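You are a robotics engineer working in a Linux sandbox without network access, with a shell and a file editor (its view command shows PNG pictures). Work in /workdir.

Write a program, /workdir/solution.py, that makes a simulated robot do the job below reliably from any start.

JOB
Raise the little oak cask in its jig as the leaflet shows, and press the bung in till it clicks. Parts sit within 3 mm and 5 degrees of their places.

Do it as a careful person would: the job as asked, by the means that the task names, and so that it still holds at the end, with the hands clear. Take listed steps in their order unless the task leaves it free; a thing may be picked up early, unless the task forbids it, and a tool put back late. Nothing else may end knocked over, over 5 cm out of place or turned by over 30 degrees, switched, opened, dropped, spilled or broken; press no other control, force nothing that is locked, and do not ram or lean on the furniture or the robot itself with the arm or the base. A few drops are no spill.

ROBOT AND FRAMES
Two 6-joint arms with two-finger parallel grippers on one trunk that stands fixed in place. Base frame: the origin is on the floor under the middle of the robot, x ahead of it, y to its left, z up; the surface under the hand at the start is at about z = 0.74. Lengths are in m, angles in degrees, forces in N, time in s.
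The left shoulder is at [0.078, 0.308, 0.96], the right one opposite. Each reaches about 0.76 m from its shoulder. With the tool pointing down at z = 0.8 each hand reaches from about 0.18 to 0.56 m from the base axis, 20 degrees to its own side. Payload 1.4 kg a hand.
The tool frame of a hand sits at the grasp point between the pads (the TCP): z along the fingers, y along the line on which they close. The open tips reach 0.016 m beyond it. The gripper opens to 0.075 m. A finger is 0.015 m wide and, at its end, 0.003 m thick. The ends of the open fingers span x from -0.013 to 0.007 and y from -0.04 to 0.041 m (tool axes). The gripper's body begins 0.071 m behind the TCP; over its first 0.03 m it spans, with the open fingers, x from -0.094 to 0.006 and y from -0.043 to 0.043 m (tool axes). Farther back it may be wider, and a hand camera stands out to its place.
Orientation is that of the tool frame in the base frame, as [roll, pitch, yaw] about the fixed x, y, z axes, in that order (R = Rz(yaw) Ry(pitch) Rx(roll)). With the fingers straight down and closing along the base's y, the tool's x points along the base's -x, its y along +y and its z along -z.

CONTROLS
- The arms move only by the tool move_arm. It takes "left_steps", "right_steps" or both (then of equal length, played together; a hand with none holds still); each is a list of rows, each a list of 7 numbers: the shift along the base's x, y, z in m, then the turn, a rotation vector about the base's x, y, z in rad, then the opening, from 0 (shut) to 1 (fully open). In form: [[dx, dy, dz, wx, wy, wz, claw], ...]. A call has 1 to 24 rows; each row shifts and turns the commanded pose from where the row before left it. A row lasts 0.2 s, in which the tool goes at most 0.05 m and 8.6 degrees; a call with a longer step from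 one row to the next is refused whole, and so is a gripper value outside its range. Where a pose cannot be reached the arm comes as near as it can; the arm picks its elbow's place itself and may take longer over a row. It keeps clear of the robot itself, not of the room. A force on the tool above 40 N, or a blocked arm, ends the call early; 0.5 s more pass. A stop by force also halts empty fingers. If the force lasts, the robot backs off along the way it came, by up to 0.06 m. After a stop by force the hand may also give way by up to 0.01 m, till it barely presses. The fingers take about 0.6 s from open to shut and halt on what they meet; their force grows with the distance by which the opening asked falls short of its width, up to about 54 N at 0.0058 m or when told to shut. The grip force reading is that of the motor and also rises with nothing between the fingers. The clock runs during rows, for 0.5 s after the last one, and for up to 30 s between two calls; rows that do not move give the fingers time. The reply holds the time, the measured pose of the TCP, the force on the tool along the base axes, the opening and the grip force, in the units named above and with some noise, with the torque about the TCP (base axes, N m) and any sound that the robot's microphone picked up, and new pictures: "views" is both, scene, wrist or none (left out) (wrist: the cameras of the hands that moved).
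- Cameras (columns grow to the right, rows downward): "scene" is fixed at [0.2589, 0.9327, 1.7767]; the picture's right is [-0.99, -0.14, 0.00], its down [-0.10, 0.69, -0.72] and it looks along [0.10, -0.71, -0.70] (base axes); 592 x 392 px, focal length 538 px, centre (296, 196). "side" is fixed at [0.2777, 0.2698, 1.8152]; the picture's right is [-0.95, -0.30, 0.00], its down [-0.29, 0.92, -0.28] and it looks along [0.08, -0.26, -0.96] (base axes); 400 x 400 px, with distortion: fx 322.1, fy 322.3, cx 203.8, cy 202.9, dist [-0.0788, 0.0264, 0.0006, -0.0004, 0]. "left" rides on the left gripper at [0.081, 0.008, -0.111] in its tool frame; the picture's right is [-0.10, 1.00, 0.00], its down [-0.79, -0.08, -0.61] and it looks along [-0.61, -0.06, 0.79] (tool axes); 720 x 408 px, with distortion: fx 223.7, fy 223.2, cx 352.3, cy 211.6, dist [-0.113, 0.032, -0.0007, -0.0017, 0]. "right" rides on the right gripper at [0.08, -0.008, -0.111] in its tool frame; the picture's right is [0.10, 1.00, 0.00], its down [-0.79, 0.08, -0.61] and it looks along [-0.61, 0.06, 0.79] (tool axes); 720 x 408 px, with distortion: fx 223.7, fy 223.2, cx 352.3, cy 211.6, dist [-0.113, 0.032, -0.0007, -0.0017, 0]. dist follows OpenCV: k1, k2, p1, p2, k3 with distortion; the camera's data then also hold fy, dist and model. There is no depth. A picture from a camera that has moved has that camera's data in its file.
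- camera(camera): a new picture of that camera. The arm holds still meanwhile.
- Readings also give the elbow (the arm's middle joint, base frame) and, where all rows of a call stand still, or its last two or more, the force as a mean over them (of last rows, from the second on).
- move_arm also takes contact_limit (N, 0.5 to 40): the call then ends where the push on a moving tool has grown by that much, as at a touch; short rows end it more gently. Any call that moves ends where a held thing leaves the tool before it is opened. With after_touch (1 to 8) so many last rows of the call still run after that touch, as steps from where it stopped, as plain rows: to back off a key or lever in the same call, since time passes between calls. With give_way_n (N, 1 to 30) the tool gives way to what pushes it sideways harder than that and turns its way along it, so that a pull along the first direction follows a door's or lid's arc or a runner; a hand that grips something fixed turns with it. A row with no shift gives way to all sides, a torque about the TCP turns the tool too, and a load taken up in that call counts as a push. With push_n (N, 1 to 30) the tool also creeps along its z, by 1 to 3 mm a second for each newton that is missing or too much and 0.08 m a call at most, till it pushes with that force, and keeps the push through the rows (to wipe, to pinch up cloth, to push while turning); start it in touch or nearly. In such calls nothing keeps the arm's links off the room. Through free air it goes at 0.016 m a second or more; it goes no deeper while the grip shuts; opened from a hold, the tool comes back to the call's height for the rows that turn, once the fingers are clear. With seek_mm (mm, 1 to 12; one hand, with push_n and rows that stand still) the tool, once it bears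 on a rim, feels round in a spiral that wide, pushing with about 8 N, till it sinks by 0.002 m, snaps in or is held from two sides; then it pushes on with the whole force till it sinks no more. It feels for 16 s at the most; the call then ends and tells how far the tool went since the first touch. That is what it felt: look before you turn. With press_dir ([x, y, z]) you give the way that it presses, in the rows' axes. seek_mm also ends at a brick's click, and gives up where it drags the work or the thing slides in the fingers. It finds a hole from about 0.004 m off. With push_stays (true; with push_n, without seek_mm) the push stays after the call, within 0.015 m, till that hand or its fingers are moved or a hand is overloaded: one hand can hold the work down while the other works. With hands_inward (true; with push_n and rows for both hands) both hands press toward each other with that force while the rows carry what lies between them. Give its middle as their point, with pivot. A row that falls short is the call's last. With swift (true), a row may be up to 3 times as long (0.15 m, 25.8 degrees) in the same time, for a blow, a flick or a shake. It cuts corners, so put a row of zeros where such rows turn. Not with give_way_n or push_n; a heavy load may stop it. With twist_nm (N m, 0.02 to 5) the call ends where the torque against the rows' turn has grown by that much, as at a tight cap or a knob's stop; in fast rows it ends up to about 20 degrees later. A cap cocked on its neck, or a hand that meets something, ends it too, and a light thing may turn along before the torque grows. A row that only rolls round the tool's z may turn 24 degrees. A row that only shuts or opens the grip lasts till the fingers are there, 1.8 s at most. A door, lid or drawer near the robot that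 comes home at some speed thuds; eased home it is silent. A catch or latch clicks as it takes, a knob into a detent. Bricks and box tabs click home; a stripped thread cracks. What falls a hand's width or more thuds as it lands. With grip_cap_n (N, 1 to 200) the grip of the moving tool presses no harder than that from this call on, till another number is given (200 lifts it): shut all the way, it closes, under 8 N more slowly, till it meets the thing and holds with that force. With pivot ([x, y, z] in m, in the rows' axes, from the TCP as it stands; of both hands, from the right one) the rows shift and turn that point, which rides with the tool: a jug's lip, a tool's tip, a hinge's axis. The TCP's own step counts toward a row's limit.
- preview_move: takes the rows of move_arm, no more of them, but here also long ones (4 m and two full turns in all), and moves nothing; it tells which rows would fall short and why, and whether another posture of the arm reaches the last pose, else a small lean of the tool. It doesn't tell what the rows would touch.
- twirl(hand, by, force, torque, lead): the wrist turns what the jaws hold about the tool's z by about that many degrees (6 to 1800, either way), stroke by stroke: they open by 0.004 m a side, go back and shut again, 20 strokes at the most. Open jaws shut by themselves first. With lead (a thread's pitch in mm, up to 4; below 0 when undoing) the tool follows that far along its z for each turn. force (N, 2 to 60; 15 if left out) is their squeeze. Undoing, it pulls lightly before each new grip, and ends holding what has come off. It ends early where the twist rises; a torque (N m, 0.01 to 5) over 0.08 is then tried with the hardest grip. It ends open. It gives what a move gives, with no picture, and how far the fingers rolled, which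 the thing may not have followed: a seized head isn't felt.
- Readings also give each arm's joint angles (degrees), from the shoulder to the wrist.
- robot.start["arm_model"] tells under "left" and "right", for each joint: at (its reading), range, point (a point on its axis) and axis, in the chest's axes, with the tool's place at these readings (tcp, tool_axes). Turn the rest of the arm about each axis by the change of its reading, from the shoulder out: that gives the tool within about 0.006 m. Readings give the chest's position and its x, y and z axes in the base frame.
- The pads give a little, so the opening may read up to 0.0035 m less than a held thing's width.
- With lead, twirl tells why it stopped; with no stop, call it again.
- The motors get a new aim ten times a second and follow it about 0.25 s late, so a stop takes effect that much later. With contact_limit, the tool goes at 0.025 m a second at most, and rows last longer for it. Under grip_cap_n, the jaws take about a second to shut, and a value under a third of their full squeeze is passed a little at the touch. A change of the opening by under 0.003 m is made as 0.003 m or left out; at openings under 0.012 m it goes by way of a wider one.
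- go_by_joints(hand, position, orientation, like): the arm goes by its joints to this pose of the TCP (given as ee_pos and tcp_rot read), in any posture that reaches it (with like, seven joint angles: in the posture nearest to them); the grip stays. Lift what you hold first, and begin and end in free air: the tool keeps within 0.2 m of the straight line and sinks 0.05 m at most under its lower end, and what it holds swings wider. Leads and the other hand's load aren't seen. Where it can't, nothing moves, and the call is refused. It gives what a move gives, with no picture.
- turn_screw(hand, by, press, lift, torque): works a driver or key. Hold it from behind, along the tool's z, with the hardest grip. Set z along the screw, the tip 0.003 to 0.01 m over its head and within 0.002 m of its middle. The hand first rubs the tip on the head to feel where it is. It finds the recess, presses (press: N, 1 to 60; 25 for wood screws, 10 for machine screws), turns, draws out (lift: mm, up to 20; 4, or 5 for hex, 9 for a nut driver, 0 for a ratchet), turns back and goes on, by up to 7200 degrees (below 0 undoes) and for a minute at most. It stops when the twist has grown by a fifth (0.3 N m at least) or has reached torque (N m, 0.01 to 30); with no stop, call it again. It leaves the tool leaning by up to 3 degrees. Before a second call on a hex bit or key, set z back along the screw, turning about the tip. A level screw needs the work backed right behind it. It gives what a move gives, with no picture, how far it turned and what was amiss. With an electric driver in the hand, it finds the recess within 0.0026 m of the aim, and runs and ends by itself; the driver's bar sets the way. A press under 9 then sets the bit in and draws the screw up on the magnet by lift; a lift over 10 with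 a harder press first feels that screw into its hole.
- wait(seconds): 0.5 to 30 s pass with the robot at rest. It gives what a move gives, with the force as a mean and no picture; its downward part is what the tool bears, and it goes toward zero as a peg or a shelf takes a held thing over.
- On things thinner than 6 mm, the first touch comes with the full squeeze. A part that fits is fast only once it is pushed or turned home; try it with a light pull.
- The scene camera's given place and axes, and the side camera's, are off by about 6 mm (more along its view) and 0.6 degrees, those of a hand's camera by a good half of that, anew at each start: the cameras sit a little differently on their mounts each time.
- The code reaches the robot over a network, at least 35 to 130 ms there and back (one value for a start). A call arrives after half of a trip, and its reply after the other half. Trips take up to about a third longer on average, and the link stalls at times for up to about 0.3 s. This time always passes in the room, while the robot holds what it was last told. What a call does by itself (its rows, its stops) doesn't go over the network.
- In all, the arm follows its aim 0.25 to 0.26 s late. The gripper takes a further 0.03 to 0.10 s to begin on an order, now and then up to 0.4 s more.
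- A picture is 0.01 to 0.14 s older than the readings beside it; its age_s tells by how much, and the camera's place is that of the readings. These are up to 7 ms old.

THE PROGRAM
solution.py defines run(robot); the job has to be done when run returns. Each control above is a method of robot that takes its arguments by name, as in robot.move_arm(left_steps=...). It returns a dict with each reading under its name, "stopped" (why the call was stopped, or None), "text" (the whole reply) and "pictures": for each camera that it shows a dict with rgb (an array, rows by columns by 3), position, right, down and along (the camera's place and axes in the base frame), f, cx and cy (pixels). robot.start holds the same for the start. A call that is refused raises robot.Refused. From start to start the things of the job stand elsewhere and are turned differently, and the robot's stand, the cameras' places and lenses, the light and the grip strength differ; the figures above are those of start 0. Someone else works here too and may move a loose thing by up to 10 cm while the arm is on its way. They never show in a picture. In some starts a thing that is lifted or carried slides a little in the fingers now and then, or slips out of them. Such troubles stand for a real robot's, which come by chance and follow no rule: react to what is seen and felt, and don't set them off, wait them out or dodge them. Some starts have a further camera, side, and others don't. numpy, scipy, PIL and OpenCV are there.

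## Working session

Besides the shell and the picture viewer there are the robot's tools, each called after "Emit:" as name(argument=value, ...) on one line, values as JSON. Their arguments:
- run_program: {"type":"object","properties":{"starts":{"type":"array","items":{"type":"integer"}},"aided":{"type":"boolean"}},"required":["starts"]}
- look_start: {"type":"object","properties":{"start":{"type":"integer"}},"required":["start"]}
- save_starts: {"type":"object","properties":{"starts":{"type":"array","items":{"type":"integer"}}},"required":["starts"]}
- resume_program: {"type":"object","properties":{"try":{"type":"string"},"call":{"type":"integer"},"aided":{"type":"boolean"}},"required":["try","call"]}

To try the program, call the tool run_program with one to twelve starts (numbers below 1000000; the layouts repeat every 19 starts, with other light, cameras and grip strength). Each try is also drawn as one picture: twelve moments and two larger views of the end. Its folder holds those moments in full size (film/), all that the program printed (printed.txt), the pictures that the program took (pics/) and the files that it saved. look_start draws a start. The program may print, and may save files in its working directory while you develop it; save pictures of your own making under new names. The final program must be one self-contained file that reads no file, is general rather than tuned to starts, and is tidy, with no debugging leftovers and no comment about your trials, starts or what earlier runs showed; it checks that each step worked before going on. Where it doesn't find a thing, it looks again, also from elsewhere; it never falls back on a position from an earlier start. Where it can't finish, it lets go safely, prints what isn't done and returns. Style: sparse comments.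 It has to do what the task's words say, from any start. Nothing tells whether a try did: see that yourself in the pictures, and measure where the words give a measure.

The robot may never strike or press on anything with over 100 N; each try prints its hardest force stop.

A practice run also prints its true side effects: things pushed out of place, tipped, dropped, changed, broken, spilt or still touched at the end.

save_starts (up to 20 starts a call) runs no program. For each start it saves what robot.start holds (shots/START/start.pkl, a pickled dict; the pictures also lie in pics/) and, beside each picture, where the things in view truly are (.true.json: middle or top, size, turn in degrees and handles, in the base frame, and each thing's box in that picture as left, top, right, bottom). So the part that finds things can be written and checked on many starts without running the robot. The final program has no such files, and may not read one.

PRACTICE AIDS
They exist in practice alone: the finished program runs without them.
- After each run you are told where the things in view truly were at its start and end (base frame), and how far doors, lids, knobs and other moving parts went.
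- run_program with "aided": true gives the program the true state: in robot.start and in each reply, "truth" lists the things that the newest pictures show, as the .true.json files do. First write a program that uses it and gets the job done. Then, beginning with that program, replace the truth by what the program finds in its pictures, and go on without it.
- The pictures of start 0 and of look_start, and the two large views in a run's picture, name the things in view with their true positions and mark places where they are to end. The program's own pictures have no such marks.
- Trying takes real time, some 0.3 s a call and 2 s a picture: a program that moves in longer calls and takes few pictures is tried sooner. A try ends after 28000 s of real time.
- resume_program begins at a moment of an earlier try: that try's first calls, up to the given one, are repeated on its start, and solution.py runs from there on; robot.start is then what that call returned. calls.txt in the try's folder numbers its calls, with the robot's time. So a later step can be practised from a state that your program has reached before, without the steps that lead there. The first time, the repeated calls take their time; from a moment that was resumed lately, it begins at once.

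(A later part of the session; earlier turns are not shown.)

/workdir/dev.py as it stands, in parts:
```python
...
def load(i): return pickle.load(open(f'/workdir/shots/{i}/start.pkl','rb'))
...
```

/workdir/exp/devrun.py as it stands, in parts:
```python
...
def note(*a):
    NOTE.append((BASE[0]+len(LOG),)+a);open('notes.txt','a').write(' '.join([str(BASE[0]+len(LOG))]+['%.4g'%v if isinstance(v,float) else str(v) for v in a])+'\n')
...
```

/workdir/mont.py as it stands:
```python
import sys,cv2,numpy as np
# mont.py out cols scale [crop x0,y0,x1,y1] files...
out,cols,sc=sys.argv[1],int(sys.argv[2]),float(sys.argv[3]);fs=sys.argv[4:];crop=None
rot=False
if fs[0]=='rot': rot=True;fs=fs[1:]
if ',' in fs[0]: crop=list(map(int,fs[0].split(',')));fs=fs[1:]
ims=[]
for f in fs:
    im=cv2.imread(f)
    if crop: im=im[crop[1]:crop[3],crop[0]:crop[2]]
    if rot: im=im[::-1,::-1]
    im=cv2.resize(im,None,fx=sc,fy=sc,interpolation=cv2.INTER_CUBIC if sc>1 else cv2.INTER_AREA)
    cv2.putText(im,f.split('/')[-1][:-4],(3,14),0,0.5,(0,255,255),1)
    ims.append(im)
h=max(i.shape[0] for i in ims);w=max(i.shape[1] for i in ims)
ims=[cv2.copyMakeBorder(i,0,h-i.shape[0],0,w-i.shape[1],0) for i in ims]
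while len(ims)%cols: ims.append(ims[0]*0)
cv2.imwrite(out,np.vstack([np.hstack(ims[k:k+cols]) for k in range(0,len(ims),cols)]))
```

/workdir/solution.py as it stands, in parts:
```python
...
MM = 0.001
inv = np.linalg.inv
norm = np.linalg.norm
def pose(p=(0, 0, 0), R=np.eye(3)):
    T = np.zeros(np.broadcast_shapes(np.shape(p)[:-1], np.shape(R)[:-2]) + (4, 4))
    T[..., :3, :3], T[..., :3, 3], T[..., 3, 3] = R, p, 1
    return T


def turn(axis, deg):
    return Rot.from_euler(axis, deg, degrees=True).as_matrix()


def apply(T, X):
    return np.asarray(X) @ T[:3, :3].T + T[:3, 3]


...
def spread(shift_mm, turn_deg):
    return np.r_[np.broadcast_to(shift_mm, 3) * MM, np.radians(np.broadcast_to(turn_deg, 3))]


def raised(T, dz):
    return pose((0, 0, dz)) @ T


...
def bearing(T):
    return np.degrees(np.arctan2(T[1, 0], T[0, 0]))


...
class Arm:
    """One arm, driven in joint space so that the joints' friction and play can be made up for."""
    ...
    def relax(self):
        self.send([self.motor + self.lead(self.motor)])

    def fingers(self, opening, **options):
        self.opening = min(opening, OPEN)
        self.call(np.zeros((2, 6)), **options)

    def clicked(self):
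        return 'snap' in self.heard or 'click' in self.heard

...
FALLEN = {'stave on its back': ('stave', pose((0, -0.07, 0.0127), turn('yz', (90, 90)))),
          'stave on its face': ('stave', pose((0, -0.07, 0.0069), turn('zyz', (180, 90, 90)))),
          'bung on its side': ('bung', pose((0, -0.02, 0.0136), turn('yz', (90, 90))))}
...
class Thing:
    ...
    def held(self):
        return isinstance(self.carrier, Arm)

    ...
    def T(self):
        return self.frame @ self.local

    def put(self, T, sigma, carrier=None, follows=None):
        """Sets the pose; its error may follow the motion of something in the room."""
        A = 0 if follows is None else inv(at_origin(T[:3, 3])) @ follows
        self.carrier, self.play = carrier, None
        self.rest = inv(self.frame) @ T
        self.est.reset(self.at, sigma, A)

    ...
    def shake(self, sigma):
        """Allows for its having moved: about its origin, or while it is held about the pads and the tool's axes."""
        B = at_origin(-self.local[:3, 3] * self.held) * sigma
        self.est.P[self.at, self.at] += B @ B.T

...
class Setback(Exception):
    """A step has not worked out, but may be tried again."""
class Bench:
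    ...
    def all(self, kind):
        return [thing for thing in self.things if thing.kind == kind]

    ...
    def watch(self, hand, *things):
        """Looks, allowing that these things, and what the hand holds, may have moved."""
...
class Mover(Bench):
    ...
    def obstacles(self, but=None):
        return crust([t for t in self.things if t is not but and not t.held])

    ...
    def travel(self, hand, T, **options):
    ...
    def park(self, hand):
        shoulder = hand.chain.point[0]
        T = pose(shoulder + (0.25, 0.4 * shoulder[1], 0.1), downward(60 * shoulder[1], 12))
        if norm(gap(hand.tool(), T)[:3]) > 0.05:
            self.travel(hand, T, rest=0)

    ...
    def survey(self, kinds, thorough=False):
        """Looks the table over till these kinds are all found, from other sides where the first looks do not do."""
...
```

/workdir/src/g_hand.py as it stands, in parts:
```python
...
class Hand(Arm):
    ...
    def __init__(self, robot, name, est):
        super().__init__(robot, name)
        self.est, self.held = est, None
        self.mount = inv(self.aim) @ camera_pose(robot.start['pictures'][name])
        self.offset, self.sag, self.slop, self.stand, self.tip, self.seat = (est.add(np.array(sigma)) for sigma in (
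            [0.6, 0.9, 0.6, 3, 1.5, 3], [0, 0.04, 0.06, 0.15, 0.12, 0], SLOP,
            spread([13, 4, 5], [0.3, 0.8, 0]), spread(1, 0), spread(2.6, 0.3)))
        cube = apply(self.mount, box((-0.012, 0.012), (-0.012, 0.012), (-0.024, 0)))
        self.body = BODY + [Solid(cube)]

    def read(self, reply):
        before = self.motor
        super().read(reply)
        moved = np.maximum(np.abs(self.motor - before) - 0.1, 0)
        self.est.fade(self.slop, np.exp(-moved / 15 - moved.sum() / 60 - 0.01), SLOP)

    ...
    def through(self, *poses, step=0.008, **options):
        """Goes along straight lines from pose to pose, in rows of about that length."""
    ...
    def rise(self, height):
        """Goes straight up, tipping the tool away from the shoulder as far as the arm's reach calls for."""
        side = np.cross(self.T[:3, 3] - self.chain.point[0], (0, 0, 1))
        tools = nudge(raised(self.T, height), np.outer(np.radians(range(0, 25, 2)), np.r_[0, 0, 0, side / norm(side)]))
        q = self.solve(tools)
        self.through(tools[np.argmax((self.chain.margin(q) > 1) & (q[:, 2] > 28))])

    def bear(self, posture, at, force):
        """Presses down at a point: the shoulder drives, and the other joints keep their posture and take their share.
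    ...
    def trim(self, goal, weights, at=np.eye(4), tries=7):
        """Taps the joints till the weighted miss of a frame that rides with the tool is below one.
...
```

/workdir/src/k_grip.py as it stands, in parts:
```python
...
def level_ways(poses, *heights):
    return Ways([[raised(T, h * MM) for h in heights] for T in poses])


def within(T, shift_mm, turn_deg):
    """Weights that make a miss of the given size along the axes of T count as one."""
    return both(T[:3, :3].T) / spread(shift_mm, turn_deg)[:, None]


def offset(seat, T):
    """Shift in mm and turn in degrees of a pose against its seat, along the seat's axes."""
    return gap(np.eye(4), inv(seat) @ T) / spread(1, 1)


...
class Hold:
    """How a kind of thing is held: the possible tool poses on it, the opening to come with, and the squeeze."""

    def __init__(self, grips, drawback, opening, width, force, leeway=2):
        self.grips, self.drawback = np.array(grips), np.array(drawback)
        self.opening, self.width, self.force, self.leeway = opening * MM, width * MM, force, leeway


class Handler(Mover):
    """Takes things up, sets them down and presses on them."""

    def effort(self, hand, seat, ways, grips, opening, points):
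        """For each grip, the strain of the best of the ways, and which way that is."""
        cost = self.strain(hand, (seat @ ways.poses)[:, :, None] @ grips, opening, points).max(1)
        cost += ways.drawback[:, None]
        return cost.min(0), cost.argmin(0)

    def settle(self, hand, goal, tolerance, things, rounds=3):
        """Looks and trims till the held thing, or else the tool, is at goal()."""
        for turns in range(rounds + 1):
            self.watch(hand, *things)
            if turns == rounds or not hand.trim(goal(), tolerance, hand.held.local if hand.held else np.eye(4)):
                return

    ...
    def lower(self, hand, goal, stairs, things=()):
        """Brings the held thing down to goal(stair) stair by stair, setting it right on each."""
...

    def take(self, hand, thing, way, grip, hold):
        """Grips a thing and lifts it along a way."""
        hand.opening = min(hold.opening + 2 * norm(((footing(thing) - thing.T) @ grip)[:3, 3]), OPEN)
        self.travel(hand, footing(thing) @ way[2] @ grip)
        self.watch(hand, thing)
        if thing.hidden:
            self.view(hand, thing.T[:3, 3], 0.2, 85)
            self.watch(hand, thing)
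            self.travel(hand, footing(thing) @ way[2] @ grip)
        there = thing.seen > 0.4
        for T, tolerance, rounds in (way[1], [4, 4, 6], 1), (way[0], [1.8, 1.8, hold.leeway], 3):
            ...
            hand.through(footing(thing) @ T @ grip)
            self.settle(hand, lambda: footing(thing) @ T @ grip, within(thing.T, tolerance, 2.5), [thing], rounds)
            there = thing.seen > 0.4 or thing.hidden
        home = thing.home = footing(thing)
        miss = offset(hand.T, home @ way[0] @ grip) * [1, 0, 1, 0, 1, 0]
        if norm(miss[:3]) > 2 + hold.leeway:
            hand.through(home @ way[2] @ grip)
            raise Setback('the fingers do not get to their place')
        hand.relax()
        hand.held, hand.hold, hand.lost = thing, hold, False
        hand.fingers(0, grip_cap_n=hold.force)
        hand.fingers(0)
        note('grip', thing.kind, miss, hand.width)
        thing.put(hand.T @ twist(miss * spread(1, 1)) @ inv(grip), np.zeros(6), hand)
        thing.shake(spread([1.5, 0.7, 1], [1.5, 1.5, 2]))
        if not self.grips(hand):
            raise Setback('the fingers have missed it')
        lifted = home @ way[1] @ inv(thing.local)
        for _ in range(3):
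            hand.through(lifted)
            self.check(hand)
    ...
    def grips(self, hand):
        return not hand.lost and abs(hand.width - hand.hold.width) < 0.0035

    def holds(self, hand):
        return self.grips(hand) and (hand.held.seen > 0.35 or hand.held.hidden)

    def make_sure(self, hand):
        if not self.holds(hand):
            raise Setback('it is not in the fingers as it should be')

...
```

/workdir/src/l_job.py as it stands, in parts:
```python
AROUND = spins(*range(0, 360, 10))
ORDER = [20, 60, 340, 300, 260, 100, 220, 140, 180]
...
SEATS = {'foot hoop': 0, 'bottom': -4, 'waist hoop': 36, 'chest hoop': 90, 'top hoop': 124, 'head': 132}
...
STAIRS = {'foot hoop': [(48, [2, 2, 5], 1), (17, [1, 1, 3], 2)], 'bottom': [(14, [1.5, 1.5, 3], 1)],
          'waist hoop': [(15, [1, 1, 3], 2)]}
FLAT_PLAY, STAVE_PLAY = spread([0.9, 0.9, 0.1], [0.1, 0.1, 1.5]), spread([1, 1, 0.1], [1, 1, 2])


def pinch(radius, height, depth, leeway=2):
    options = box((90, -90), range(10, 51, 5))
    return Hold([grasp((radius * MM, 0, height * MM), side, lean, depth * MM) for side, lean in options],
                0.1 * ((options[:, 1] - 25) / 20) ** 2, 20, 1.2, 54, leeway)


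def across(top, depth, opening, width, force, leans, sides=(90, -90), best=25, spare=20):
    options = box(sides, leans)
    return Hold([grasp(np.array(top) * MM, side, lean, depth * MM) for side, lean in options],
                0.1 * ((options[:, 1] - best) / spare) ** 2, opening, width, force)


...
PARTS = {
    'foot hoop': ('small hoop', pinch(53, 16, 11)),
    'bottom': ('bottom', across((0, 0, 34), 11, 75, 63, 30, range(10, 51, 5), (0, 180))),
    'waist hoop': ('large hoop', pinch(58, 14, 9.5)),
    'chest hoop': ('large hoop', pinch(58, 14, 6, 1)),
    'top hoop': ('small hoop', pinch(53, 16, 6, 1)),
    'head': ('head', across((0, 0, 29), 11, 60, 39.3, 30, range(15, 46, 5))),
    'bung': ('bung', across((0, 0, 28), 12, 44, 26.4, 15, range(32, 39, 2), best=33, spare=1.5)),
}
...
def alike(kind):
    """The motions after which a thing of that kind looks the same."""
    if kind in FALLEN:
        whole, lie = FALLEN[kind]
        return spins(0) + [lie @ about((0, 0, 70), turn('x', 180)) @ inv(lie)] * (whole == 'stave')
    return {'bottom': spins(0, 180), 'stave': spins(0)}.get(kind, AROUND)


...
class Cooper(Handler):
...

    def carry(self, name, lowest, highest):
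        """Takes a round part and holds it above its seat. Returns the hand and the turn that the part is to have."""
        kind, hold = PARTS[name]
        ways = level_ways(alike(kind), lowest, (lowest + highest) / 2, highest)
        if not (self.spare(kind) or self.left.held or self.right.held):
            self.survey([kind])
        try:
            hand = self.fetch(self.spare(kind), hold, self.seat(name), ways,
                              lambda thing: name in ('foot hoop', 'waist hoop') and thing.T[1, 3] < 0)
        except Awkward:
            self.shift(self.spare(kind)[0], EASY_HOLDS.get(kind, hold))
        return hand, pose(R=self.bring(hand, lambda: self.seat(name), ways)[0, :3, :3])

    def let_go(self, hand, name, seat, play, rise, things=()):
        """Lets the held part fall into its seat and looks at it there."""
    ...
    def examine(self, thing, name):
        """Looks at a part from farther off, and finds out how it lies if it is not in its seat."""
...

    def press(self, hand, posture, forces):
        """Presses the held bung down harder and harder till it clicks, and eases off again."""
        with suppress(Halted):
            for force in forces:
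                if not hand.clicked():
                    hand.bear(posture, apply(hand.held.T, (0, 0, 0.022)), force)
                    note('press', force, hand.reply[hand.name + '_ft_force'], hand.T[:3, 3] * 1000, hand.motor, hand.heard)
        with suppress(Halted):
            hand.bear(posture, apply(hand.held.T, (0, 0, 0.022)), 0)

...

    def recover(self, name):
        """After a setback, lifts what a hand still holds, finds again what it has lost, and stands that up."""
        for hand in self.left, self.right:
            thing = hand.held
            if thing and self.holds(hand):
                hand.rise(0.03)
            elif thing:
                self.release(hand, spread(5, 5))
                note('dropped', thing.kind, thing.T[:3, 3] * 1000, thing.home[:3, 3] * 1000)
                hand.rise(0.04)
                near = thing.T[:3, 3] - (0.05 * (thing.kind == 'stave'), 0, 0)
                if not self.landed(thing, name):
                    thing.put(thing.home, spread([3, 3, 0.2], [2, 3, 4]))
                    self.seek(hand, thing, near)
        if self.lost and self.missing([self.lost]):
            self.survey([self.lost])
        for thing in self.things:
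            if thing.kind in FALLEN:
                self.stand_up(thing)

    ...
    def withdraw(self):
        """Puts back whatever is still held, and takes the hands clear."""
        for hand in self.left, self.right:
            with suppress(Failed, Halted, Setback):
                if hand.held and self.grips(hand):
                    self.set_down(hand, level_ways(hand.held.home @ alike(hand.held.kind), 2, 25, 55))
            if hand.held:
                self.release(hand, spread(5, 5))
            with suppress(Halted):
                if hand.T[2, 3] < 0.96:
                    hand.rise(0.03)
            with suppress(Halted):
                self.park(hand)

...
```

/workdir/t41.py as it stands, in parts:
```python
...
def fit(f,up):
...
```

View /workdir/v/a.png

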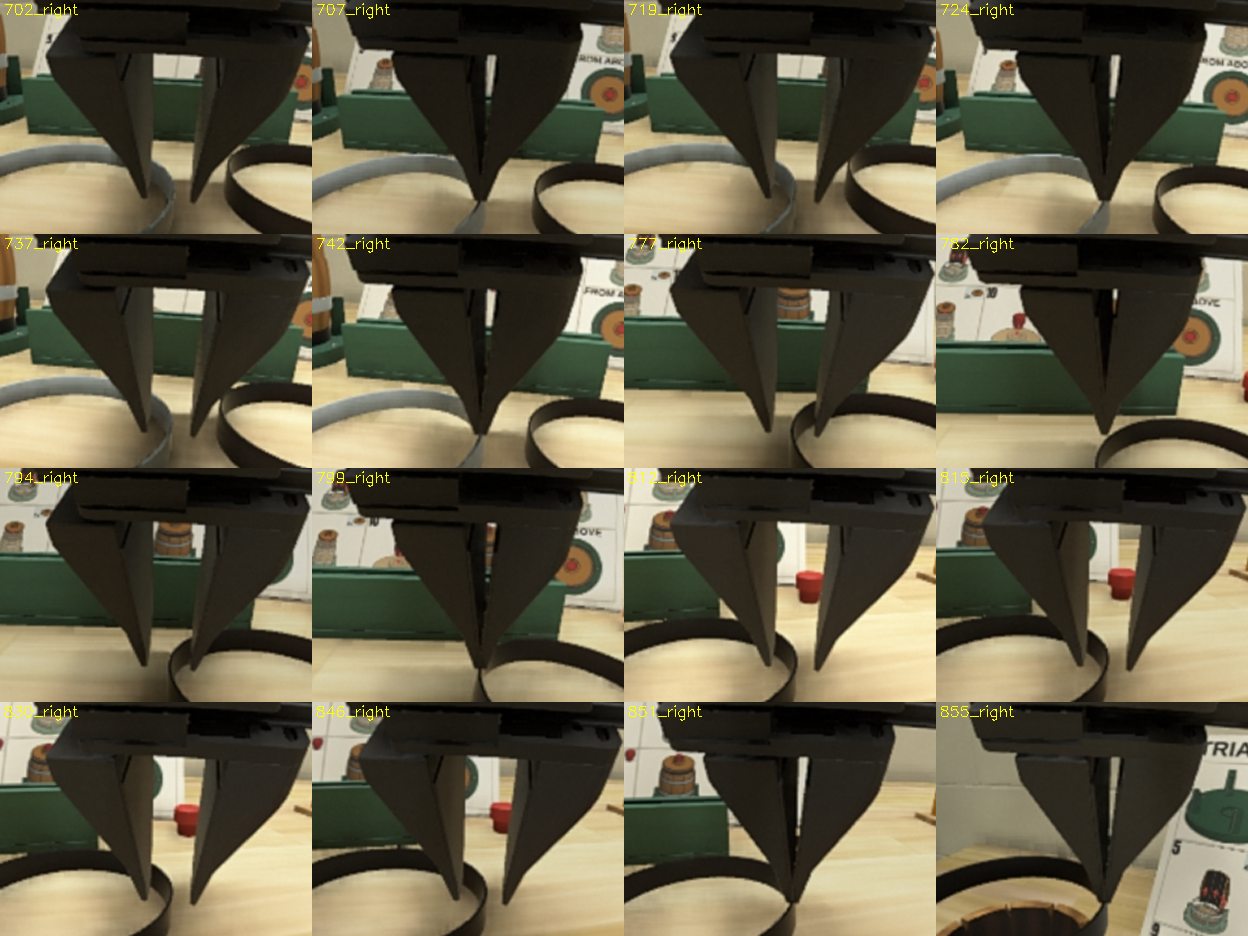

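```bash
cd /workdir && export OMP_NUM_THREADS=1; fs=""; for s in 100 101 102 103 104 105 106 107 108 109 110 111; do p=runs/033_start$s/pics; n=$(ls $p/*_right.png | xargs -n1 basename | sort -n | tail -2 | head -1); [ $s = 103 ] && n=1012_right.png; [ $s = 105 ] && n=875_right.png; cp $p/$n /tmp/s$s.png; fs="$fs /tmp/s$s.png"; done; python3 mont.py v/a.png 4 2.4 rot 295,140,425,240 $fs; python3 - <<'E'
from t41 import *
for s in range(100,112):
    p=sorted(glob.glob(f'runs/033_start{s}/pics/*_right.png'),key=lambda f:int(os.path.basename(f).split('_')[0]))
    f={103:'runs/033_start103/pics/1012_right.png',105:'runs/033_start105/pics/875_right.png'}.get(s,p[-2])
    n=[int(os.path.basename(x).split('_')[0]) for x in p[-2:]];print(n[1]-n[0],end=' ');fit(f,5)
E
```

```text
14 runs/033_start100/pics/812_right.png seen 0.94 0.89 foot [ 1.9 -0.6  4.9] lean(ahead,left) [0.4 0.7] head z [-2.8 -1.9] [537.1 -47.6 899.6]
12 runs/033_start101/pics/861_right.png seen 0.97 0.96 foot [-0.5 -0.1  5.3] lean(ahead,left) [2.5 0.3] head z [-1.4 -0.1] [535.7 -48.4 894.9]
12 runs/033_start102/pics/927_right.png seen 0.93 0.82 foot [-0.7 -0.2  5.6] lean(ahead,left) [1.3 0.2] head z [-1.5 -1.8] [539.9 -38.  898.3]
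2 runs/033_start103/pics/1012_right.png seen 1.00 0.92 foot [ 1.  -0.4  4.8] lean(ahead,left) [3.7 1.6] head z [-1.4 -1.9] [533.4 -53.4 893.3]
13 runs/033_start104/pics/879_right.png seen 0.97 0.87 foot [-0.2 -0.   5.5] lean(ahead,left) [-3.9  0.1] head z [-2.3  3.3] [539.1 -49.5 900.1]
3 runs/033_start105/pics/875_right.png seen 0.96 0.95 foot [ 1.2 -0.6  4.7] lean(ahead,left) [1.5 1.7] head z [ 0.8 -2.4] [538.6 -49.2 887.2]
11 runs/033_start106/pics/916_right.png seen 0.91 0.95 foot [ 1.  -0.3  4.4] lean(ahead,left) [0.4 1.3] head z [ 2.7 -2.3] [543.7 -54.5 887.6]
12 runs/033_start107/pics/861_right.png seen 0.97 0.93 foot [ 0.4 -0.2  4.8] lean(ahead,left) [2.7 0.1] head z [-2.1 -0.1] [547.3 -43.9 894.8]
12 runs/033_start108/pics/849_right.png seen 0.93 0.91 foot [-0.3 -0.6  5.3] lean(ahead,left) [1.6 1.2] head z [2.6 2. ] [548.1 -59.7 886.7]
12 runs/033_start109/pics/790_right.png seen 0.95 0.95 foot [-0.6 -0.5  5.5] lean(ahead,left) [2.  1.9] head z [-1.3 -2.4] [533.9 -51.  893.4]
13 runs/033_start110/pics/817_right.png seen 0.91 0.92 foot [-0.1 -0.2  5.1] lean(ahead,left) [2.2 0.2] head z [ 1.4 -1.8] [541.8 -51.6 889.4]
12 runs/033_start111/pics/875_right.png seen 0.91 0.95 foot [-0.6 -0.3  5.6] lean(ahead,left) [2.5 0.8] head z [ 0.1 -0.9] [537.1 -52.9 898.3]
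```

View /workdir/v/a.png

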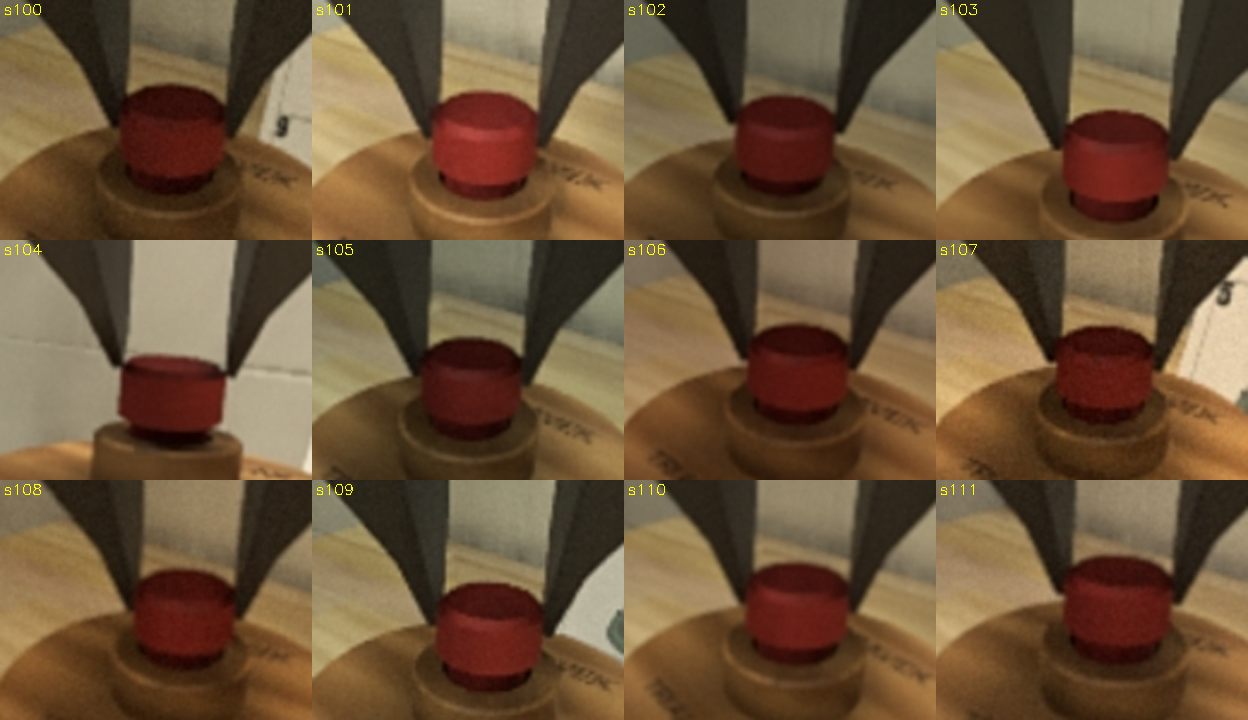

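```bash
cd /workdir && export OMP_NUM_THREADS=1; diff -r src_old7 src | grep '^[<>]' | grep -v "note(" | cut -c1-150 | grep -i "bear\|press\|bung\|around\|yaw\|lead\|grip_cap\|level_ways\|fingers(" ; p=runs/033_start104/pics; ls $p/*_right.png | xargs -n1 basename | sort -n | tail -22 | sed 's/_right.png//' | while read n; do python3 -c "
import json;j=json.load(open('$p/${n}_right.json'));print('$n',[round(v*1000) for v in j['position']],j['along'][2],end=' | ')"; done
```

```text
<         kick, rest = before + self.lead(goal, way, STICTION) + way * (size / GAIN + self.kick[side]), goal + self.lead(goal)
>         kick = before + self.lead(goal, way, STICTION) + way * (size / GAIN + self.kick[side])
>         rest = goal + self.lead(goal)
>           'bung on its side': ('bung', pose((0, -0.02, 0.0136), turn('yz', (90, 90))))}
< KIT = {'jig': 1, 'rack': 2, 'head': 1, 'bottom': 1, 'small hoop': 2, 'large hoop': 2, 'bung': 1}
< LOOSE = ('head', 'bottom', 'small hoop', 'large hoop', 'bung')
< YAWS = {'jig': range(-40, 50, 20), 'rack': (-3, 0, 3)}
> KIT = {'jig': 1, 'rack': 2, 'head': 1, 'bottom': 1, 'small hoop': 2, 'large hoop': 2, 'bung': 1, 'stave': 9}
> LOOSE = ('head', 'bottom', 'small hoop', 'large hoop', 'bung', *FALLEN)
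> YAWS = {'jig': range(-40, 50, 20), 'rack': (-3, 0, 3), 'stave on its back': range(0, 180, 6),
>         'stave on its face': range(0, 180, 6), 'bung on its side': range(0, 360, 15)}
<     def find(self, hand, picture, kind, around, tiles):
<         found = [hunt(picture, camera, mesh, pose(np.r_[around, height] + offset, turn('z', yaw)), 0.055)
<                  for offset in offsets for yaw in YAWS.get(kind, [0])]
>         found = sorted((hunt(picture, camera, mesh, pose(tile, turn('z', yaw)), 0.055)
>                         for tile in tiles for yaw in YAWS.get(kind, [0])), key=lambda f: -f[0])
<             T = max((hunt(picture, camera, mesh, T @ pose(R=turn('z', yaw)), 0.004, 0.001, 200) for yaw in yaws),
>             yield max((hunt(picture, camera, mesh, T @ pose(R=turn('z', yaw)), 0.004, 0.001, 200) for yaw in yaws),
>         close = 0.2 if self.lost == 'bung' else 0.36
< def level_ways(yaws, *heights):
<     return Ways([[pose((0, 0, h * MM), turn('z', yaw)) for h in heights] for yaw in yaws])
> def spins(*yaws):
>     return [pose(R=turn('z', yaw)) for yaw in yaws]
> def level_ways(poses, *heights):
<     lean = offset(pose(R=turn('z', bearing(T))), T)[4]
>     level = pose((*T[:2, 3], TABLE_Z), turn('z', bearing(T)))
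<         ways, hands = level_ways([0], 5, 30), [h for h in (self.left, self.right) if not h.held]
>         ways, hands = level_ways(spins(0), 5, 30), [h for h in (self.left, self.right) if not h.held]
< AROUND = range(0, 360, 10)
> AROUND = spins(*range(0, 360, 10))
< EASY_HOLDS = {'bung': across((0, 0, 28), 10, 36, 26.4, 15, range(5, 51, 5))}
> EASY_HOLDS = {'bung': across((0, 0, 28), 10, 36, 26.4, 15, range(5, 51, 5)),
>               'bung on its side': lying([0], 19, 12, 40, 26.4),
>     return {'bottom': spins(0, 180), 'stave': spins(0)}.get(kind, AROUND)
>         return level_ways(alike(thing.kind), 0, 18, 45)
<     def shift(self, thing, hold, yaws):
<         ways = Ways([pose(spot) @ way for spot in spots for way in level_ways(yaws, 2, 20, 45).poses])
<         self.set_down(self.fetch([thing], hold, level_ways(yaws, 0, 18, 45), np.eye(4), ways), ways)
>         ways = level_ways([a @ b @ c for a, b, c in product(pose(spots), spins(0, 180), alike(thing.kind))], 2, 20, 45)
>         """Stands a fallen stave in a rack, or a fallen bung in its hole."""
>             seats = self.seat('bung') @ AROUND
<         (kind, hold), yaws = PARTS[name], (0, 180) if name == 'bottom' else AROUND
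<         ways = level_ways(yaws, lowest, (lowest + highest) / 2, highest)
>         ways = level_ways(alike(kind), lowest, (lowest + highest) / 2, highest)
<             hand = self.fetch(self.spare(kind), hold, level_ways(yaws, 0, 18, 45), self.seat(name), ways,
<             self.shift(self.spare(kind)[0], EASY_HOLDS.get(kind, hold), yaws)
<         """Makes sure that a stave stands. One that leans into the cask is drawn back, one that hangs high pressed down."""
>         """Makes sure that a stave stands. One that leans in is drawn back, one that hangs high is pressed down."""
>                     self.set_down(hand, level_ways(hand.held.home @ alike(hand.held.kind), 2, 25, 55))
784 [433, -117, 1018] -0.3331 | 787 [364, -432, 875] -0.2979 | 789 [363, -432, 846] -0.3058 | 792 [363, -435, 828] -0.3065 | 794 [362, -434, 829] -0.3113 | 799 [362, -437, 848] -0.3047 | 803 [433, -120, 1028] -0.3172 | 804 [433, -120, 1028] -0.3167 | 806 [436, -120, 1022] -0.3079 | 807 [436, -120, 1023] -0.3077 | 809 [436, -120, 1016] -0.3293 | 815 [438, -118, 1010] -0.3472 | 829 [441, -117, 1008] -0.338 | 843 [438, -120, 998] -0.2604 | 855 [437, -122, 987] -0.1817 | 860 [425, -128, 978] -0.0542 | 862 [420, -131, 967] 0.0111 | 863 [420, -132, 967] 0.0114 | 865 [417, -133, 957] 0.0727 | 873 [417, -132, 962] 0.083 | 879 [421, -131, 952] 0.0728 | 892 [428, -126, 971] 0.0769 | 
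```

```bash
cd /workdir && cp -r src src_old10 && python3 - <<'E'
def sub(f,a,b):
    s=open(f).read();assert s.count(a)==1,(f,a,s.count(a));open(f,'w').write(s.replace(a,b))
J='src/l_job.py';s=open(J).read()
a=s.index('    def press(self');b=s.index('    def recover(self')
s=s[:a]+'''    def caught(self, thing):
        """Whether it is the bung and hangs in its hole; from there it would take the head along if it were lifted."""
        return thing.kind == 'bung' and norm((thing.T - self.seat('bung'))[:3, 3]) < 0.01

    def press(self, hand, posture, forces):
        """Presses the held bung down harder and harder till it clicks or the wrist gives way, and eases off again."""
        bung = hand.held
        with suppress(Halted):
            for force in forces:
                if not hand.clicked() and norm(offset(self.seat('bung'), bung.T)[:2]) < 4:
                    hand.bear(posture, apply(bung.T, BUNG_PADS), force)
                    note('press', force, hand.reply[hand.name + '_ft_force'], hand.T[:3, 3] * 1000, hand.motor, hand.heard)
        with suppress(Halted):
            hand.bear(posture, apply(bung.T, BUNG_PADS), 0)

    def plug(self):
        """Feels the bung into its hole till it catches. Returns the hand, and the posture to press from."""
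        def above(up):
            return self.seat('bung') @ lean @ pose(np.array([aside, ahead, up]) * MM)

        hand, lean = self.carry('bung', 6, 32, pose(R=turn('x', BUNG_LEAN + 2)))
        head, hand.heard = self.fitted['head'], ''
        for aside, ahead in (0, 1.7), (0, 3.4), (0, 0), (1.8, 1.7), (-1.8, 1.7), (0, 5), (0, -1.7):
            self.lower(hand, above, [(22, [2, 2, 3], 1), (16, [1, 1, 2], 2)], [head])
            posture = hand.motor
            self.press(hand, posture, (2, 4, 6, 8))
            self.watch(hand, head)
            self.make_sure(hand)
            note('bung', offset(self.seat('bung') @ lean, hand.held.T), hand.held.seen, head.seen)
            if self.caught(hand.held):
                return hand, posture
            hand.through(above(22) @ inv(hand.held.local))
        raise Setback('the bung does not go in')

    def regrip(self, bung):
        """Takes the bung lightly as it leans in its hole, and sets it up by drawing its top along."""
        def seat():
            return self.seat('bung') @ ways.poses[best[k], 0]

        def top():
            return seat() @ pose((0, apply(inv(seat()) @ bung.T, BUNG_PADS)[1], 0)) @ hold.grips[k]

        hold, head = PARTS['bung'][1], self.fitted['head']
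        ways = level_ways(AROUND @ pose(R=turn('x', BUNG_LEAN)), 6, 26)
        plans = [(hand, *self.effort(hand, self.seat('bung'), ways, hold.grips, hold.opening, self.obstacles(bung)))
                 for hand in (self.left, self.right)]
        hand, cost, best = min(plans, key=lambda plan: plan[1].min())
        k = (cost + hold.drawback).argmin()
        self.park(hand.mate)
        hand.opening, hand.heard = hold.opening, ''
        self.travel(hand, raised(top(), 0.02))
        self.watch(hand, bung, head)
        hand.through(top())
        self.settle(hand, top, within(seat(), [1, 1.5, 1.5], 2), [bung, head])
        note('regrip', hand.name, cost[k], offset(seat(), bung.T), bung.seen, offset(top(), hand.T))
        self.shut(hand, bung, hold, 6)
        bung.put(hand.T @ inv(hold.grips[k]), np.zeros(6), hand)
        for _ in range(5):
            bung.shake(spread([1, 0.5, 1], [1, 6, 1]))
            self.watch(hand, head)
            self.make_sure(hand)
            tilt = offset(seat(), bung.T)[3]
            note('erect', offset(seat(), bung.T), bung.seen, head.seen, hand.width)
            if abs(tilt) < 1.5:
                break
            hand.trim(pose(seat()[:3, 1] * BUNG_PADS[2] * np.radians(tilt)) @ hand.T, within(seat(), [1, 0.5, 1], 2))
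        return hand, hand.motor

    def stop(self, name):
        """Presses the bung home. It leans back a little meanwhile, which the wrist bears best."""
        caught = [thing for thing in self.all(name) if self.caught(thing)]
        hand, posture = self.regrip(caught[0]) if caught else self.plug()
        hand.fingers(0, grip_cap_n=35)
        self.press(hand, posture, range(6, 25, 2))
        if not hand.clicked():
            raise Setback('the bung has not clicked')
        seat = self.seat(name) @ pose(R=turn('z', bearing(inv(self.seat(name)) @ hand.held.T)))
        self.let_go(hand, name, seat, FLAT_PLAY, 0.03, [self.fitted['head']])

    def landed(self, thing, name):
        """Whether a part that has left the fingers above its seat has fallen into it."""
        seat = self.seat(name)
        if thing.kind in FALLEN or norm((thing.T - seat)[:2, 3]) > 0.025:
            return False
        if name not in ORDER:
            seat = seat @ pose((0, 0, 0.006 * (name == 'bung')), turn('z', bearing(inv(seat) @ thing.T)))
        thing.seat(seat, STAVE_PLAY if name in ORDER else BUNG_PLAY if name == 'bung' else FLAT_PLAY, self.jig)
        self.examine(thing, name)
        if thing.seen > 0.5 and name != 'bung':
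            self.fitted[name] = thing
        return thing.seen > 0.5

'''+s[b:]
open(J,'w').write(s)
sub(J,"""            if thing and self.holds(hand):
                hand.rise(0.03)
            elif thing:
""","""            if thing and self.holds(hand) and not self.caught(thing):
                hand.rise(0.03)
            elif thing:
                hand.fumbles += hand.hold.reserve > 0
""")
sub(J,"if hand.held and self.grips(hand):","if hand.held and self.grips(hand) and not self.caught(hand.held):")
sub(J,"""spread([1, 1, 0.1], [1, 1, 2])
""","""spread([1, 1, 0.1], [1, 1, 2])
BUNG_PLAY, BUNG_PADS, BUNG_LEAN = spread(1, [6, 6, 1]), np.array([0, 0, 0.022]), 2
""")
sub(J,"across((0, 0, 28), 12, 44, 26.4, 15, range(32, 39, 2), best=33, spare=1.5)","across((0, 0, 28), 12, 44, 26.4, 15, range(28, 35, 2), [90], 28, 1.5)")
sub(J,"""    def carry(self, name, lowest, highest):""","""    def carry(self, name, lowest, highest, lean=np.eye(4)):""")
sub(J,"ways = level_ways(alike(kind), lowest,","ways = level_ways(alike(kind) @ lean, lowest,")
sub(J,"""def pinch(radius, height, depth, leeway=2):""","""def pinch(radius, height, depth, leeway=2, reserve=0):""")
sub(J,"20, 1.2, 54, leeway)","20, 1.2, 54, leeway, reserve)")
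sub(J,"pinch(58, 14, 6, 1)","pinch(58, 14, 6, 1, 3)")
sub(J,"pinch(53, 16, 6, 1)","pinch(53, 16, 6, 1, 3)")
K='src/k_grip.py'
sub(K,'''    """How a kind of thing is held: the possible tool poses on it, the opening to come with, and the squeeze."""

    def __init__(self, grips, drawback, opening, width, force, leeway=2):
        self.grips, self.drawback = np.array(grips), np.array(drawback)
        self.opening, self.width, self.force, self.leeway = opening * MM, width * MM, force, leeway
''','''    """How a kind of thing is held: the possible tool poses on it, the opening to come with, and the squeeze.

    The fingers may be leeway mm off in height, and go up to reserve mm deeper once they have lost such a thing.
    """

    def __init__(self, grips, drawback, opening, width, force, leeway=2, reserve=0):
        self.grips, self.drawback, self.leeway, self.reserve = np.array(grips), np.array(drawback), leeway, reserve
        self.opening, self.width, self.force = opening * MM, width * MM, force
''')
sub(K,'''    def take(self, hand, thing, way, grip, hold):
        """Grips a thing and lifts it along a way."""
''','''    def shut(self, hand, thing, hold, force):
        hand.relax()
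        hand.held, hand.hold, hand.lost = thing, hold, False
        hand.fingers(0, grip_cap_n=force)
        hand.fingers(0)

    def take(self, hand, thing, way, grip, hold):
        """Grips a thing and lifts it along a way."""
        grip = raised(grip, -min(1.5 * hand.fumbles, hold.reserve) * MM)
''')
sub(K,'''        hand.relax()
        hand.held, hand.hold, hand.lost = thing, hold, False
        hand.fingers(0, grip_cap_n=hold.force)
        hand.fingers(0)
        note('grip\'''','''        self.shut(hand, thing, hold, hold.force)
        note('grip\'''')
sub('src/g_hand.py',"self.est, self.held = est, None","self.est, self.held, self.fumbles = est, None, 0")
E
cat > exp/bung.py <<'E'
# practice only: head in the jig, bung in the head
SEATS['head']=0;STAIRS['head']=[(48,[2,2,5],1),(17,[1,1,3],2)]
STEPS=[(Cooper.lay,'head'),(Cooper.stop,'bung')]
def take_stock(self,_): self.survey(['jig','head'])
Cooper.take_stock=take_stock
E
cat > exp/weak.py <<'E'
# practice only: the first hard presses are made to fail
_press=Cooper.press;WEAK=[0];_clicked=Arm.clicked
def press(self,hand,posture,forces):
    if len(forces)>4:
        WEAK[0]+=1
        if WEAK[0]<=FAILS: forces=(6,8,10)
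    _press(self,hand,posture,forces)
Cooper.press=press;FAILS=2
E
cat mk.py; python3 mk.py abcdefghijklmnopq exp/devrun.py exp/bung.py exp/weak.py; python3 -c "import ast;ast.parse(open('solution.py').read())"
```

```text
import sys,glob
# mk.py letters extra files...
fs=[f for f in sorted(glob.glob('src/*.py')) if f[4] in sys.argv[1]]+sys.argv[2:]
open('solution.py','w').write('\n\n'.join(open(f).read() for f in fs))
```

```bash
cd /workdir && sed -i '/take_stock/d' exp/bung.py && python3 mk.py abcdefghijklmnopq exp/devrun.py exp/bung.py exp/weak.py && tail -18 solution.py | head -8
```

```text
    finally:
        if UNTIL==99: job.withdraw()
        pickle.dump((SHOTS,LOG,NOTE),open('log.pkl','wb'));pickle.dump(TAPS,open('taps.pkl','wb'))


# practice only: head in the jig, bung in the head
SEATS['head']=0;STAIRS['head']=[(48,[2,2,5],1),(17,[1,1,3],2)]
STEPS=[(Cooper.lay,'head'),(Cooper.stop,'bung')]
```

Emit:
run_program(starts=[103,104,105,107], aided=true)

```text
start 103: the program ran to its end; ended at 576 s after 360 calls; force stops 0; side effects: none; picture: runs/034_start103/film.png
truly, at the start (base frame, m): small hoop middle [0.398, 0.167, 0.748], turned -97.0 degrees; large hoop middle [0.394, -0.239, 0.747], turned -94.0 degrees; large hoop middle [0.395, 0.339, 0.747], turned -96.0 degrees; small hoop middle [0.404, -0.379, 0.748], turned -89.0 degrees; cask bottom middle [0.436, 0.021, 0.757], turned -85.0 degrees; oak stave middle [0.508, 0.092, 0.818], turned -90.0 degrees; oak stave middle [0.508, 0.148, 0.818], turned -90.0 degrees; oak stave middle [0.508, 0.204, 0.818], turned -90.0 degrees; oak stave middle [0.508, 0.26, 0.818], turned -90.0 degrees; oak stave middle [0.508, 0.316, 0.818], turned -90.0 degrees; oak stave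 middle [0.508, -0.192, 0.818], turned -90.0 degrees; oak stave middle [0.508, -0.248, 0.818], turned -90.0 degrees; oak stave middle [0.508, -0.304, 0.818], turned -90.0 degrees; oak stave middle [0.508, -0.36, 0.818], turned -90.0 degrees; cask head middle [0.396, -0.101, 0.754], turned -82.0 degrees; bung middle [0.521, -0.479, 0.754], turned -76.0 degrees
truly, at the end (base frame, m): small hoop middle [0.398, 0.167, 0.748], turned -97.0 degrees; large hoop middle [0.394, -0.239, 0.747], turned -94.0 degrees; large hoop middle [0.395, 0.339, 0.747], turned -96.0 degrees; small hoop middle [0.404, -0.379, 0.748], turned -89.0 degrees; cask bottom middle [0.436, 0.021, 0.757], turned -85.0 degrees; oak stave middle [0.508, 0.092, 0.818], turned -90.0 degrees; oak stave middle [0.508, 0.148, 0.818], turned -90.0 degrees; oak stave middle [0.508, 0.204, 0.818], turned -90.0 degrees; oak stave middle [0.508, 0.26, 0.818], turned -90.0 degrees; oak stave middle [0.508, 0.316, 0.818], turned -90.0 degrees; oak stave middle [0.508, -0.192, 0.818], turned -90.0 degrees; oak stave middle [0.508, -0.248, 0.818], turned -90.0 degrees; oak stave middle [0.508, -0.304, 0.818], turned -90.0 degrees; oak stave middle [0.508, -0.36, 0.818], turned -90.0 degrees; cask head middle [0.544, -0.05, 0.77], turned -84.0 degrees; bung middle [0.544, -0.05, 0.785], turned -29.0 degrees
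Setback with the bung: the bung has not clicked.
Setback with the bung: the bung has not clicked.
Setback with the bung: it is not in the fingers as it should be.
Setback with the bung: the bung has not clicked.
Setback with the bung: the bung has not clicked.
Setback with the bung: the bung has not clicked.

start 104: the program ran to its end; ended at 707 s after 467 calls; force stops 0; side effects: none; picture: runs/034_start104/film.png
truly, at the start (base frame, m): small hoop middle [0.423, 0.141, 0.748], turned -84.0 degrees; large hoop middle [0.41, -0.257, 0.747], turned -89.0 degrees; large hoop middle [0.403, 0.316, 0.747], turned -108.0 degrees; small hoop middle [0.378, -0.44, 0.748], turned -85.0 degrees; cask bottom middle [0.373, 0.02, 0.757], turned -89.0 degrees; oak stave middle [0.508, 0.092, 0.818], turned -90.0 degrees; oak stave middle [0.508, 0.148, 0.818], turned -90.0 degrees; oak stave middle [0.508, 0.204, 0.818], turned -90.0 degrees; oak stave middle [0.508, 0.26, 0.818], turned -90.0 degrees; oak stave middle [0.508, 0.316, 0.818], turned -90.0 degrees; oak stave middle [0.508, -0.192, 0.818], turned -90.0 degrees; oak stave middle [0.508, -0.248, 0.818], turned -90.0 degrees; oak stave middle [0.508, -0.304, 0.818], turned -90.0 degrees; oak stave middle [0.508, -0.36, 0.818], turned -90.0 degrees; cask head middle [0.424, -0.121, 0.754], turned -90.0 degrees; bung middle [0.49, -0.464, 0.754], turned -100.0 degrees
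truly, at the end (base frame, m): small hoop middle [0.423, 0.141, 0.748], turned -84.0 degrees; large hoop middle [0.41, -0.257, 0.747], turned -89.0 degrees; large hoop middle [0.403, 0.316, 0.747], turned -108.0 degrees; small hoop middle [0.378, -0.44, 0.748], turned -85.0 degrees; cask bottom middle [0.373, 0.02, 0.757], turned -89.0 degrees; oak stave middle [0.508, 0.092, 0.818], turned -90.0 degrees; oak stave middle [0.508, 0.148, 0.818], turned -90.0 degrees; oak stave middle [0.508, 0.204, 0.818], turned -90.0 degrees; oak stave middle [0.508, 0.26, 0.818], turned -90.0 degrees; oak stave middle [0.508, 0.316, 0.818], turned -90.0 degrees; oak stave middle [0.508, -0.192, 0.818], turned -90.0 degrees; oak stave middle [0.508, -0.248, 0.818], turned -90.0 degrees; oak stave middle [0.508, -0.304, 0.818], turned -90.0 degrees; oak stave middle [0.508, -0.36, 0.818], turned -90.0 degrees; cask head middle [0.545, -0.049, 0.77], turned -89.0 degrees; bung middle [0.544, -0.05, 0.791], turned -50.0 degrees
Setback with the bung: the bung has not clicked.
Setback with the bung: the bung has not clicked.
Setback with the bung: the bung has not clicked.
Setback with the bung: the bung has not clicked.
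Setback with the bung: the bung has not clicked.
Setback with the bung: the bung has not clicked.
Setback with the bung: the bung has not clicked.
Setback with the bung: the bung has not clicked.
Setback with the bung: the bung has not clicked.
Setback with the bung: the bung has not clicked.
2 Failed('too many setbacks')

start 105: the program ran to its end; ended at 571 s after 343 calls; force stops 0; side effects: none; picture: runs/034_start105/film.png
truly, at the start (base frame, m): small hoop middle [0.386, 0.148, 0.748], turned -88.0 degrees; large hoop middle [0.378, -0.252, 0.747], turned -90.0 degrees; large hoop middle [0.406, 0.324, 0.747], turned -78.0 degrees; small hoop middle [0.402, -0.388, 0.748], turned -89.0 degrees; cask bottom middle [0.418, 0.031, 0.757], turned -90.0 degrees; oak stave middle [0.508, 0.092, 0.818], turned -90.0 degrees; oak stave middle [0.508, 0.148, 0.818], turned -90.0 degrees; oak stave middle [0.508, 0.204, 0.818], turned -90.0 degrees; oak stave middle [0.508, 0.26, 0.818], turned -90.0 degrees; oak stave middle [0.508, 0.316, 0.818], turned -90.0 degrees; oak stave middle [0.508, -0.192, 0.818], turned -90.0 degrees; oak stave middle [0.508, -0.248, 0.818], turned -90.0 degrees; oak stave middle [0.508, -0.304, 0.818], turned -90.0 degrees; oak stave middle [0.508, -0.36, 0.818], turned -90.0 degrees; cask head middle [0.377, -0.104, 0.754], turned -84.0 degrees; bung middle [0.521, -0.416, 0.754], turned -96.0 degrees
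truly, at the end (base frame, m): small hoop middle [0.386, 0.148, 0.748], turned -88.0 degrees; large hoop middle [0.378, -0.252, 0.747], turned -90.0 degrees; large hoop middle [0.406, 0.324, 0.747], turned -78.0 degrees; small hoop middle [0.402, -0.388, 0.748], turned -89.0 degrees; cask bottom middle [0.418, 0.031, 0.757], turned -90.0 degrees; oak stave middle [0.508, 0.092, 0.818], turned -90.0 degrees; oak stave middle [0.508, 0.148, 0.818], turned -90.0 degrees; oak stave middle [0.508, 0.204, 0.818], turned -90.0 degrees; oak stave middle [0.508, 0.26, 0.818], turned -90.0 degrees; oak stave middle [0.508, 0.316, 0.818], turned -90.0 degrees; oak stave middle [0.508, -0.192, 0.818], turned -90.0 degrees; oak stave middle [0.508, -0.248, 0.818], turned -90.0 degrees; oak stave middle [0.508, -0.304, 0.818], turned -90.0 degrees; oak stave middle [0.508, -0.36, 0.818], turned -90.0 degrees; cask head middle [0.545, -0.051, 0.77], turned -91.0 degrees; bung middle [0.545, -0.051, 0.785], turned -146.0 degrees
Setback with the bung: a part had to be moved to where it is easier to take.
Setback with the bung: the bung has not clicked.
Setback with the bung: the bung has not clicked.
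Setback with the bung: the bung has not clicked.
Setback with the bung: the bung has not clicked.

start 107: the program ran to its end; ended at 672 s after 461 calls; force stops 0; side effects: none; picture: runs/034_start107/film.png
truly, at the start (base frame, m): small hoop middle [0.426, 0.154, 0.748], turned -91.0 degrees; large hoop middle [0.395, -0.259, 0.747], turned -88.0 degrees; large hoop middle [0.385, 0.292, 0.747], turned -100.0 degrees; small hoop middle [0.383, -0.414, 0.748], turned -79.0 degrees; cask bottom middle [0.409, 0.015, 0.757], turned -67.0 degrees; oak stave middle [0.508, 0.092, 0.818], turned -90.0 degrees; oak stave middle [0.508, 0.148, 0.818], turned -90.0 degrees; oak stave middle [0.508, 0.204, 0.818], turned -90.0 degrees; oak stave middle [0.508, 0.26, 0.818], turned -90.0 degrees; oak stave middle [0.508, 0.316, 0.818], turned -90.0 degrees; oak stave middle [0.508, -0.192, 0.818], turned -90.0 degrees; oak stave middle [0.508, -0.248, 0.818], turned -90.0 degrees; oak stave middle [0.508, -0.304, 0.818], turned -90.0 degrees; oak stave middle [0.508, -0.36, 0.818], turned -90.0 degrees; cask head middle [0.383, -0.122, 0.754], turned -90.0 degrees; bung middle [0.595, -0.442, 0.754], turned -89.0 degrees
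truly, at the end (base frame, m): small hoop middle [0.426, 0.154, 0.748], turned -91.0 degrees; large hoop middle [0.395, -0.259, 0.747], turned -88.0 degrees; large hoop middle [0.385, 0.292, 0.747], turned -100.0 degrees; small hoop middle [0.383, -0.414, 0.748], turned -79.0 degrees; cask bottom middle [0.409, 0.015, 0.757], turned -67.0 degrees; oak stave middle [0.508, 0.092, 0.818], turned -90.0 degrees; oak stave middle [0.508, 0.148, 0.818], turned -90.0 degrees; oak stave middle [0.508, 0.204, 0.818], turned -90.0 degrees; oak stave middle [0.508, 0.26, 0.818], turned -90.0 degrees; oak stave middle [0.508, 0.316, 0.818], turned -90.0 degrees; oak stave middle [0.508, -0.192, 0.818], turned -90.0 degrees; oak stave middle [0.508, -0.248, 0.818], turned -90.0 degrees; oak stave middle [0.508, -0.304, 0.818], turned -90.0 degrees; oak stave middle [0.508, -0.36, 0.818], turned -90.0 degrees; cask head middle [0.543, -0.053, 0.77], turned -90.0 degrees; bung middle [0.543, -0.053, 0.785], turned -51.0 degrees
Setback with the bung: the bung has not clicked.
Setback with the bung: the bung has not clicked.
Setback with the bung: the bung has not clicked.
Setback with the bung: the bung has not clicked.
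Setback with the bung: the bung has not clicked.
Setback with the bung: the bung has not clicked.
Setback with the bung: the bung has not clicked.
```

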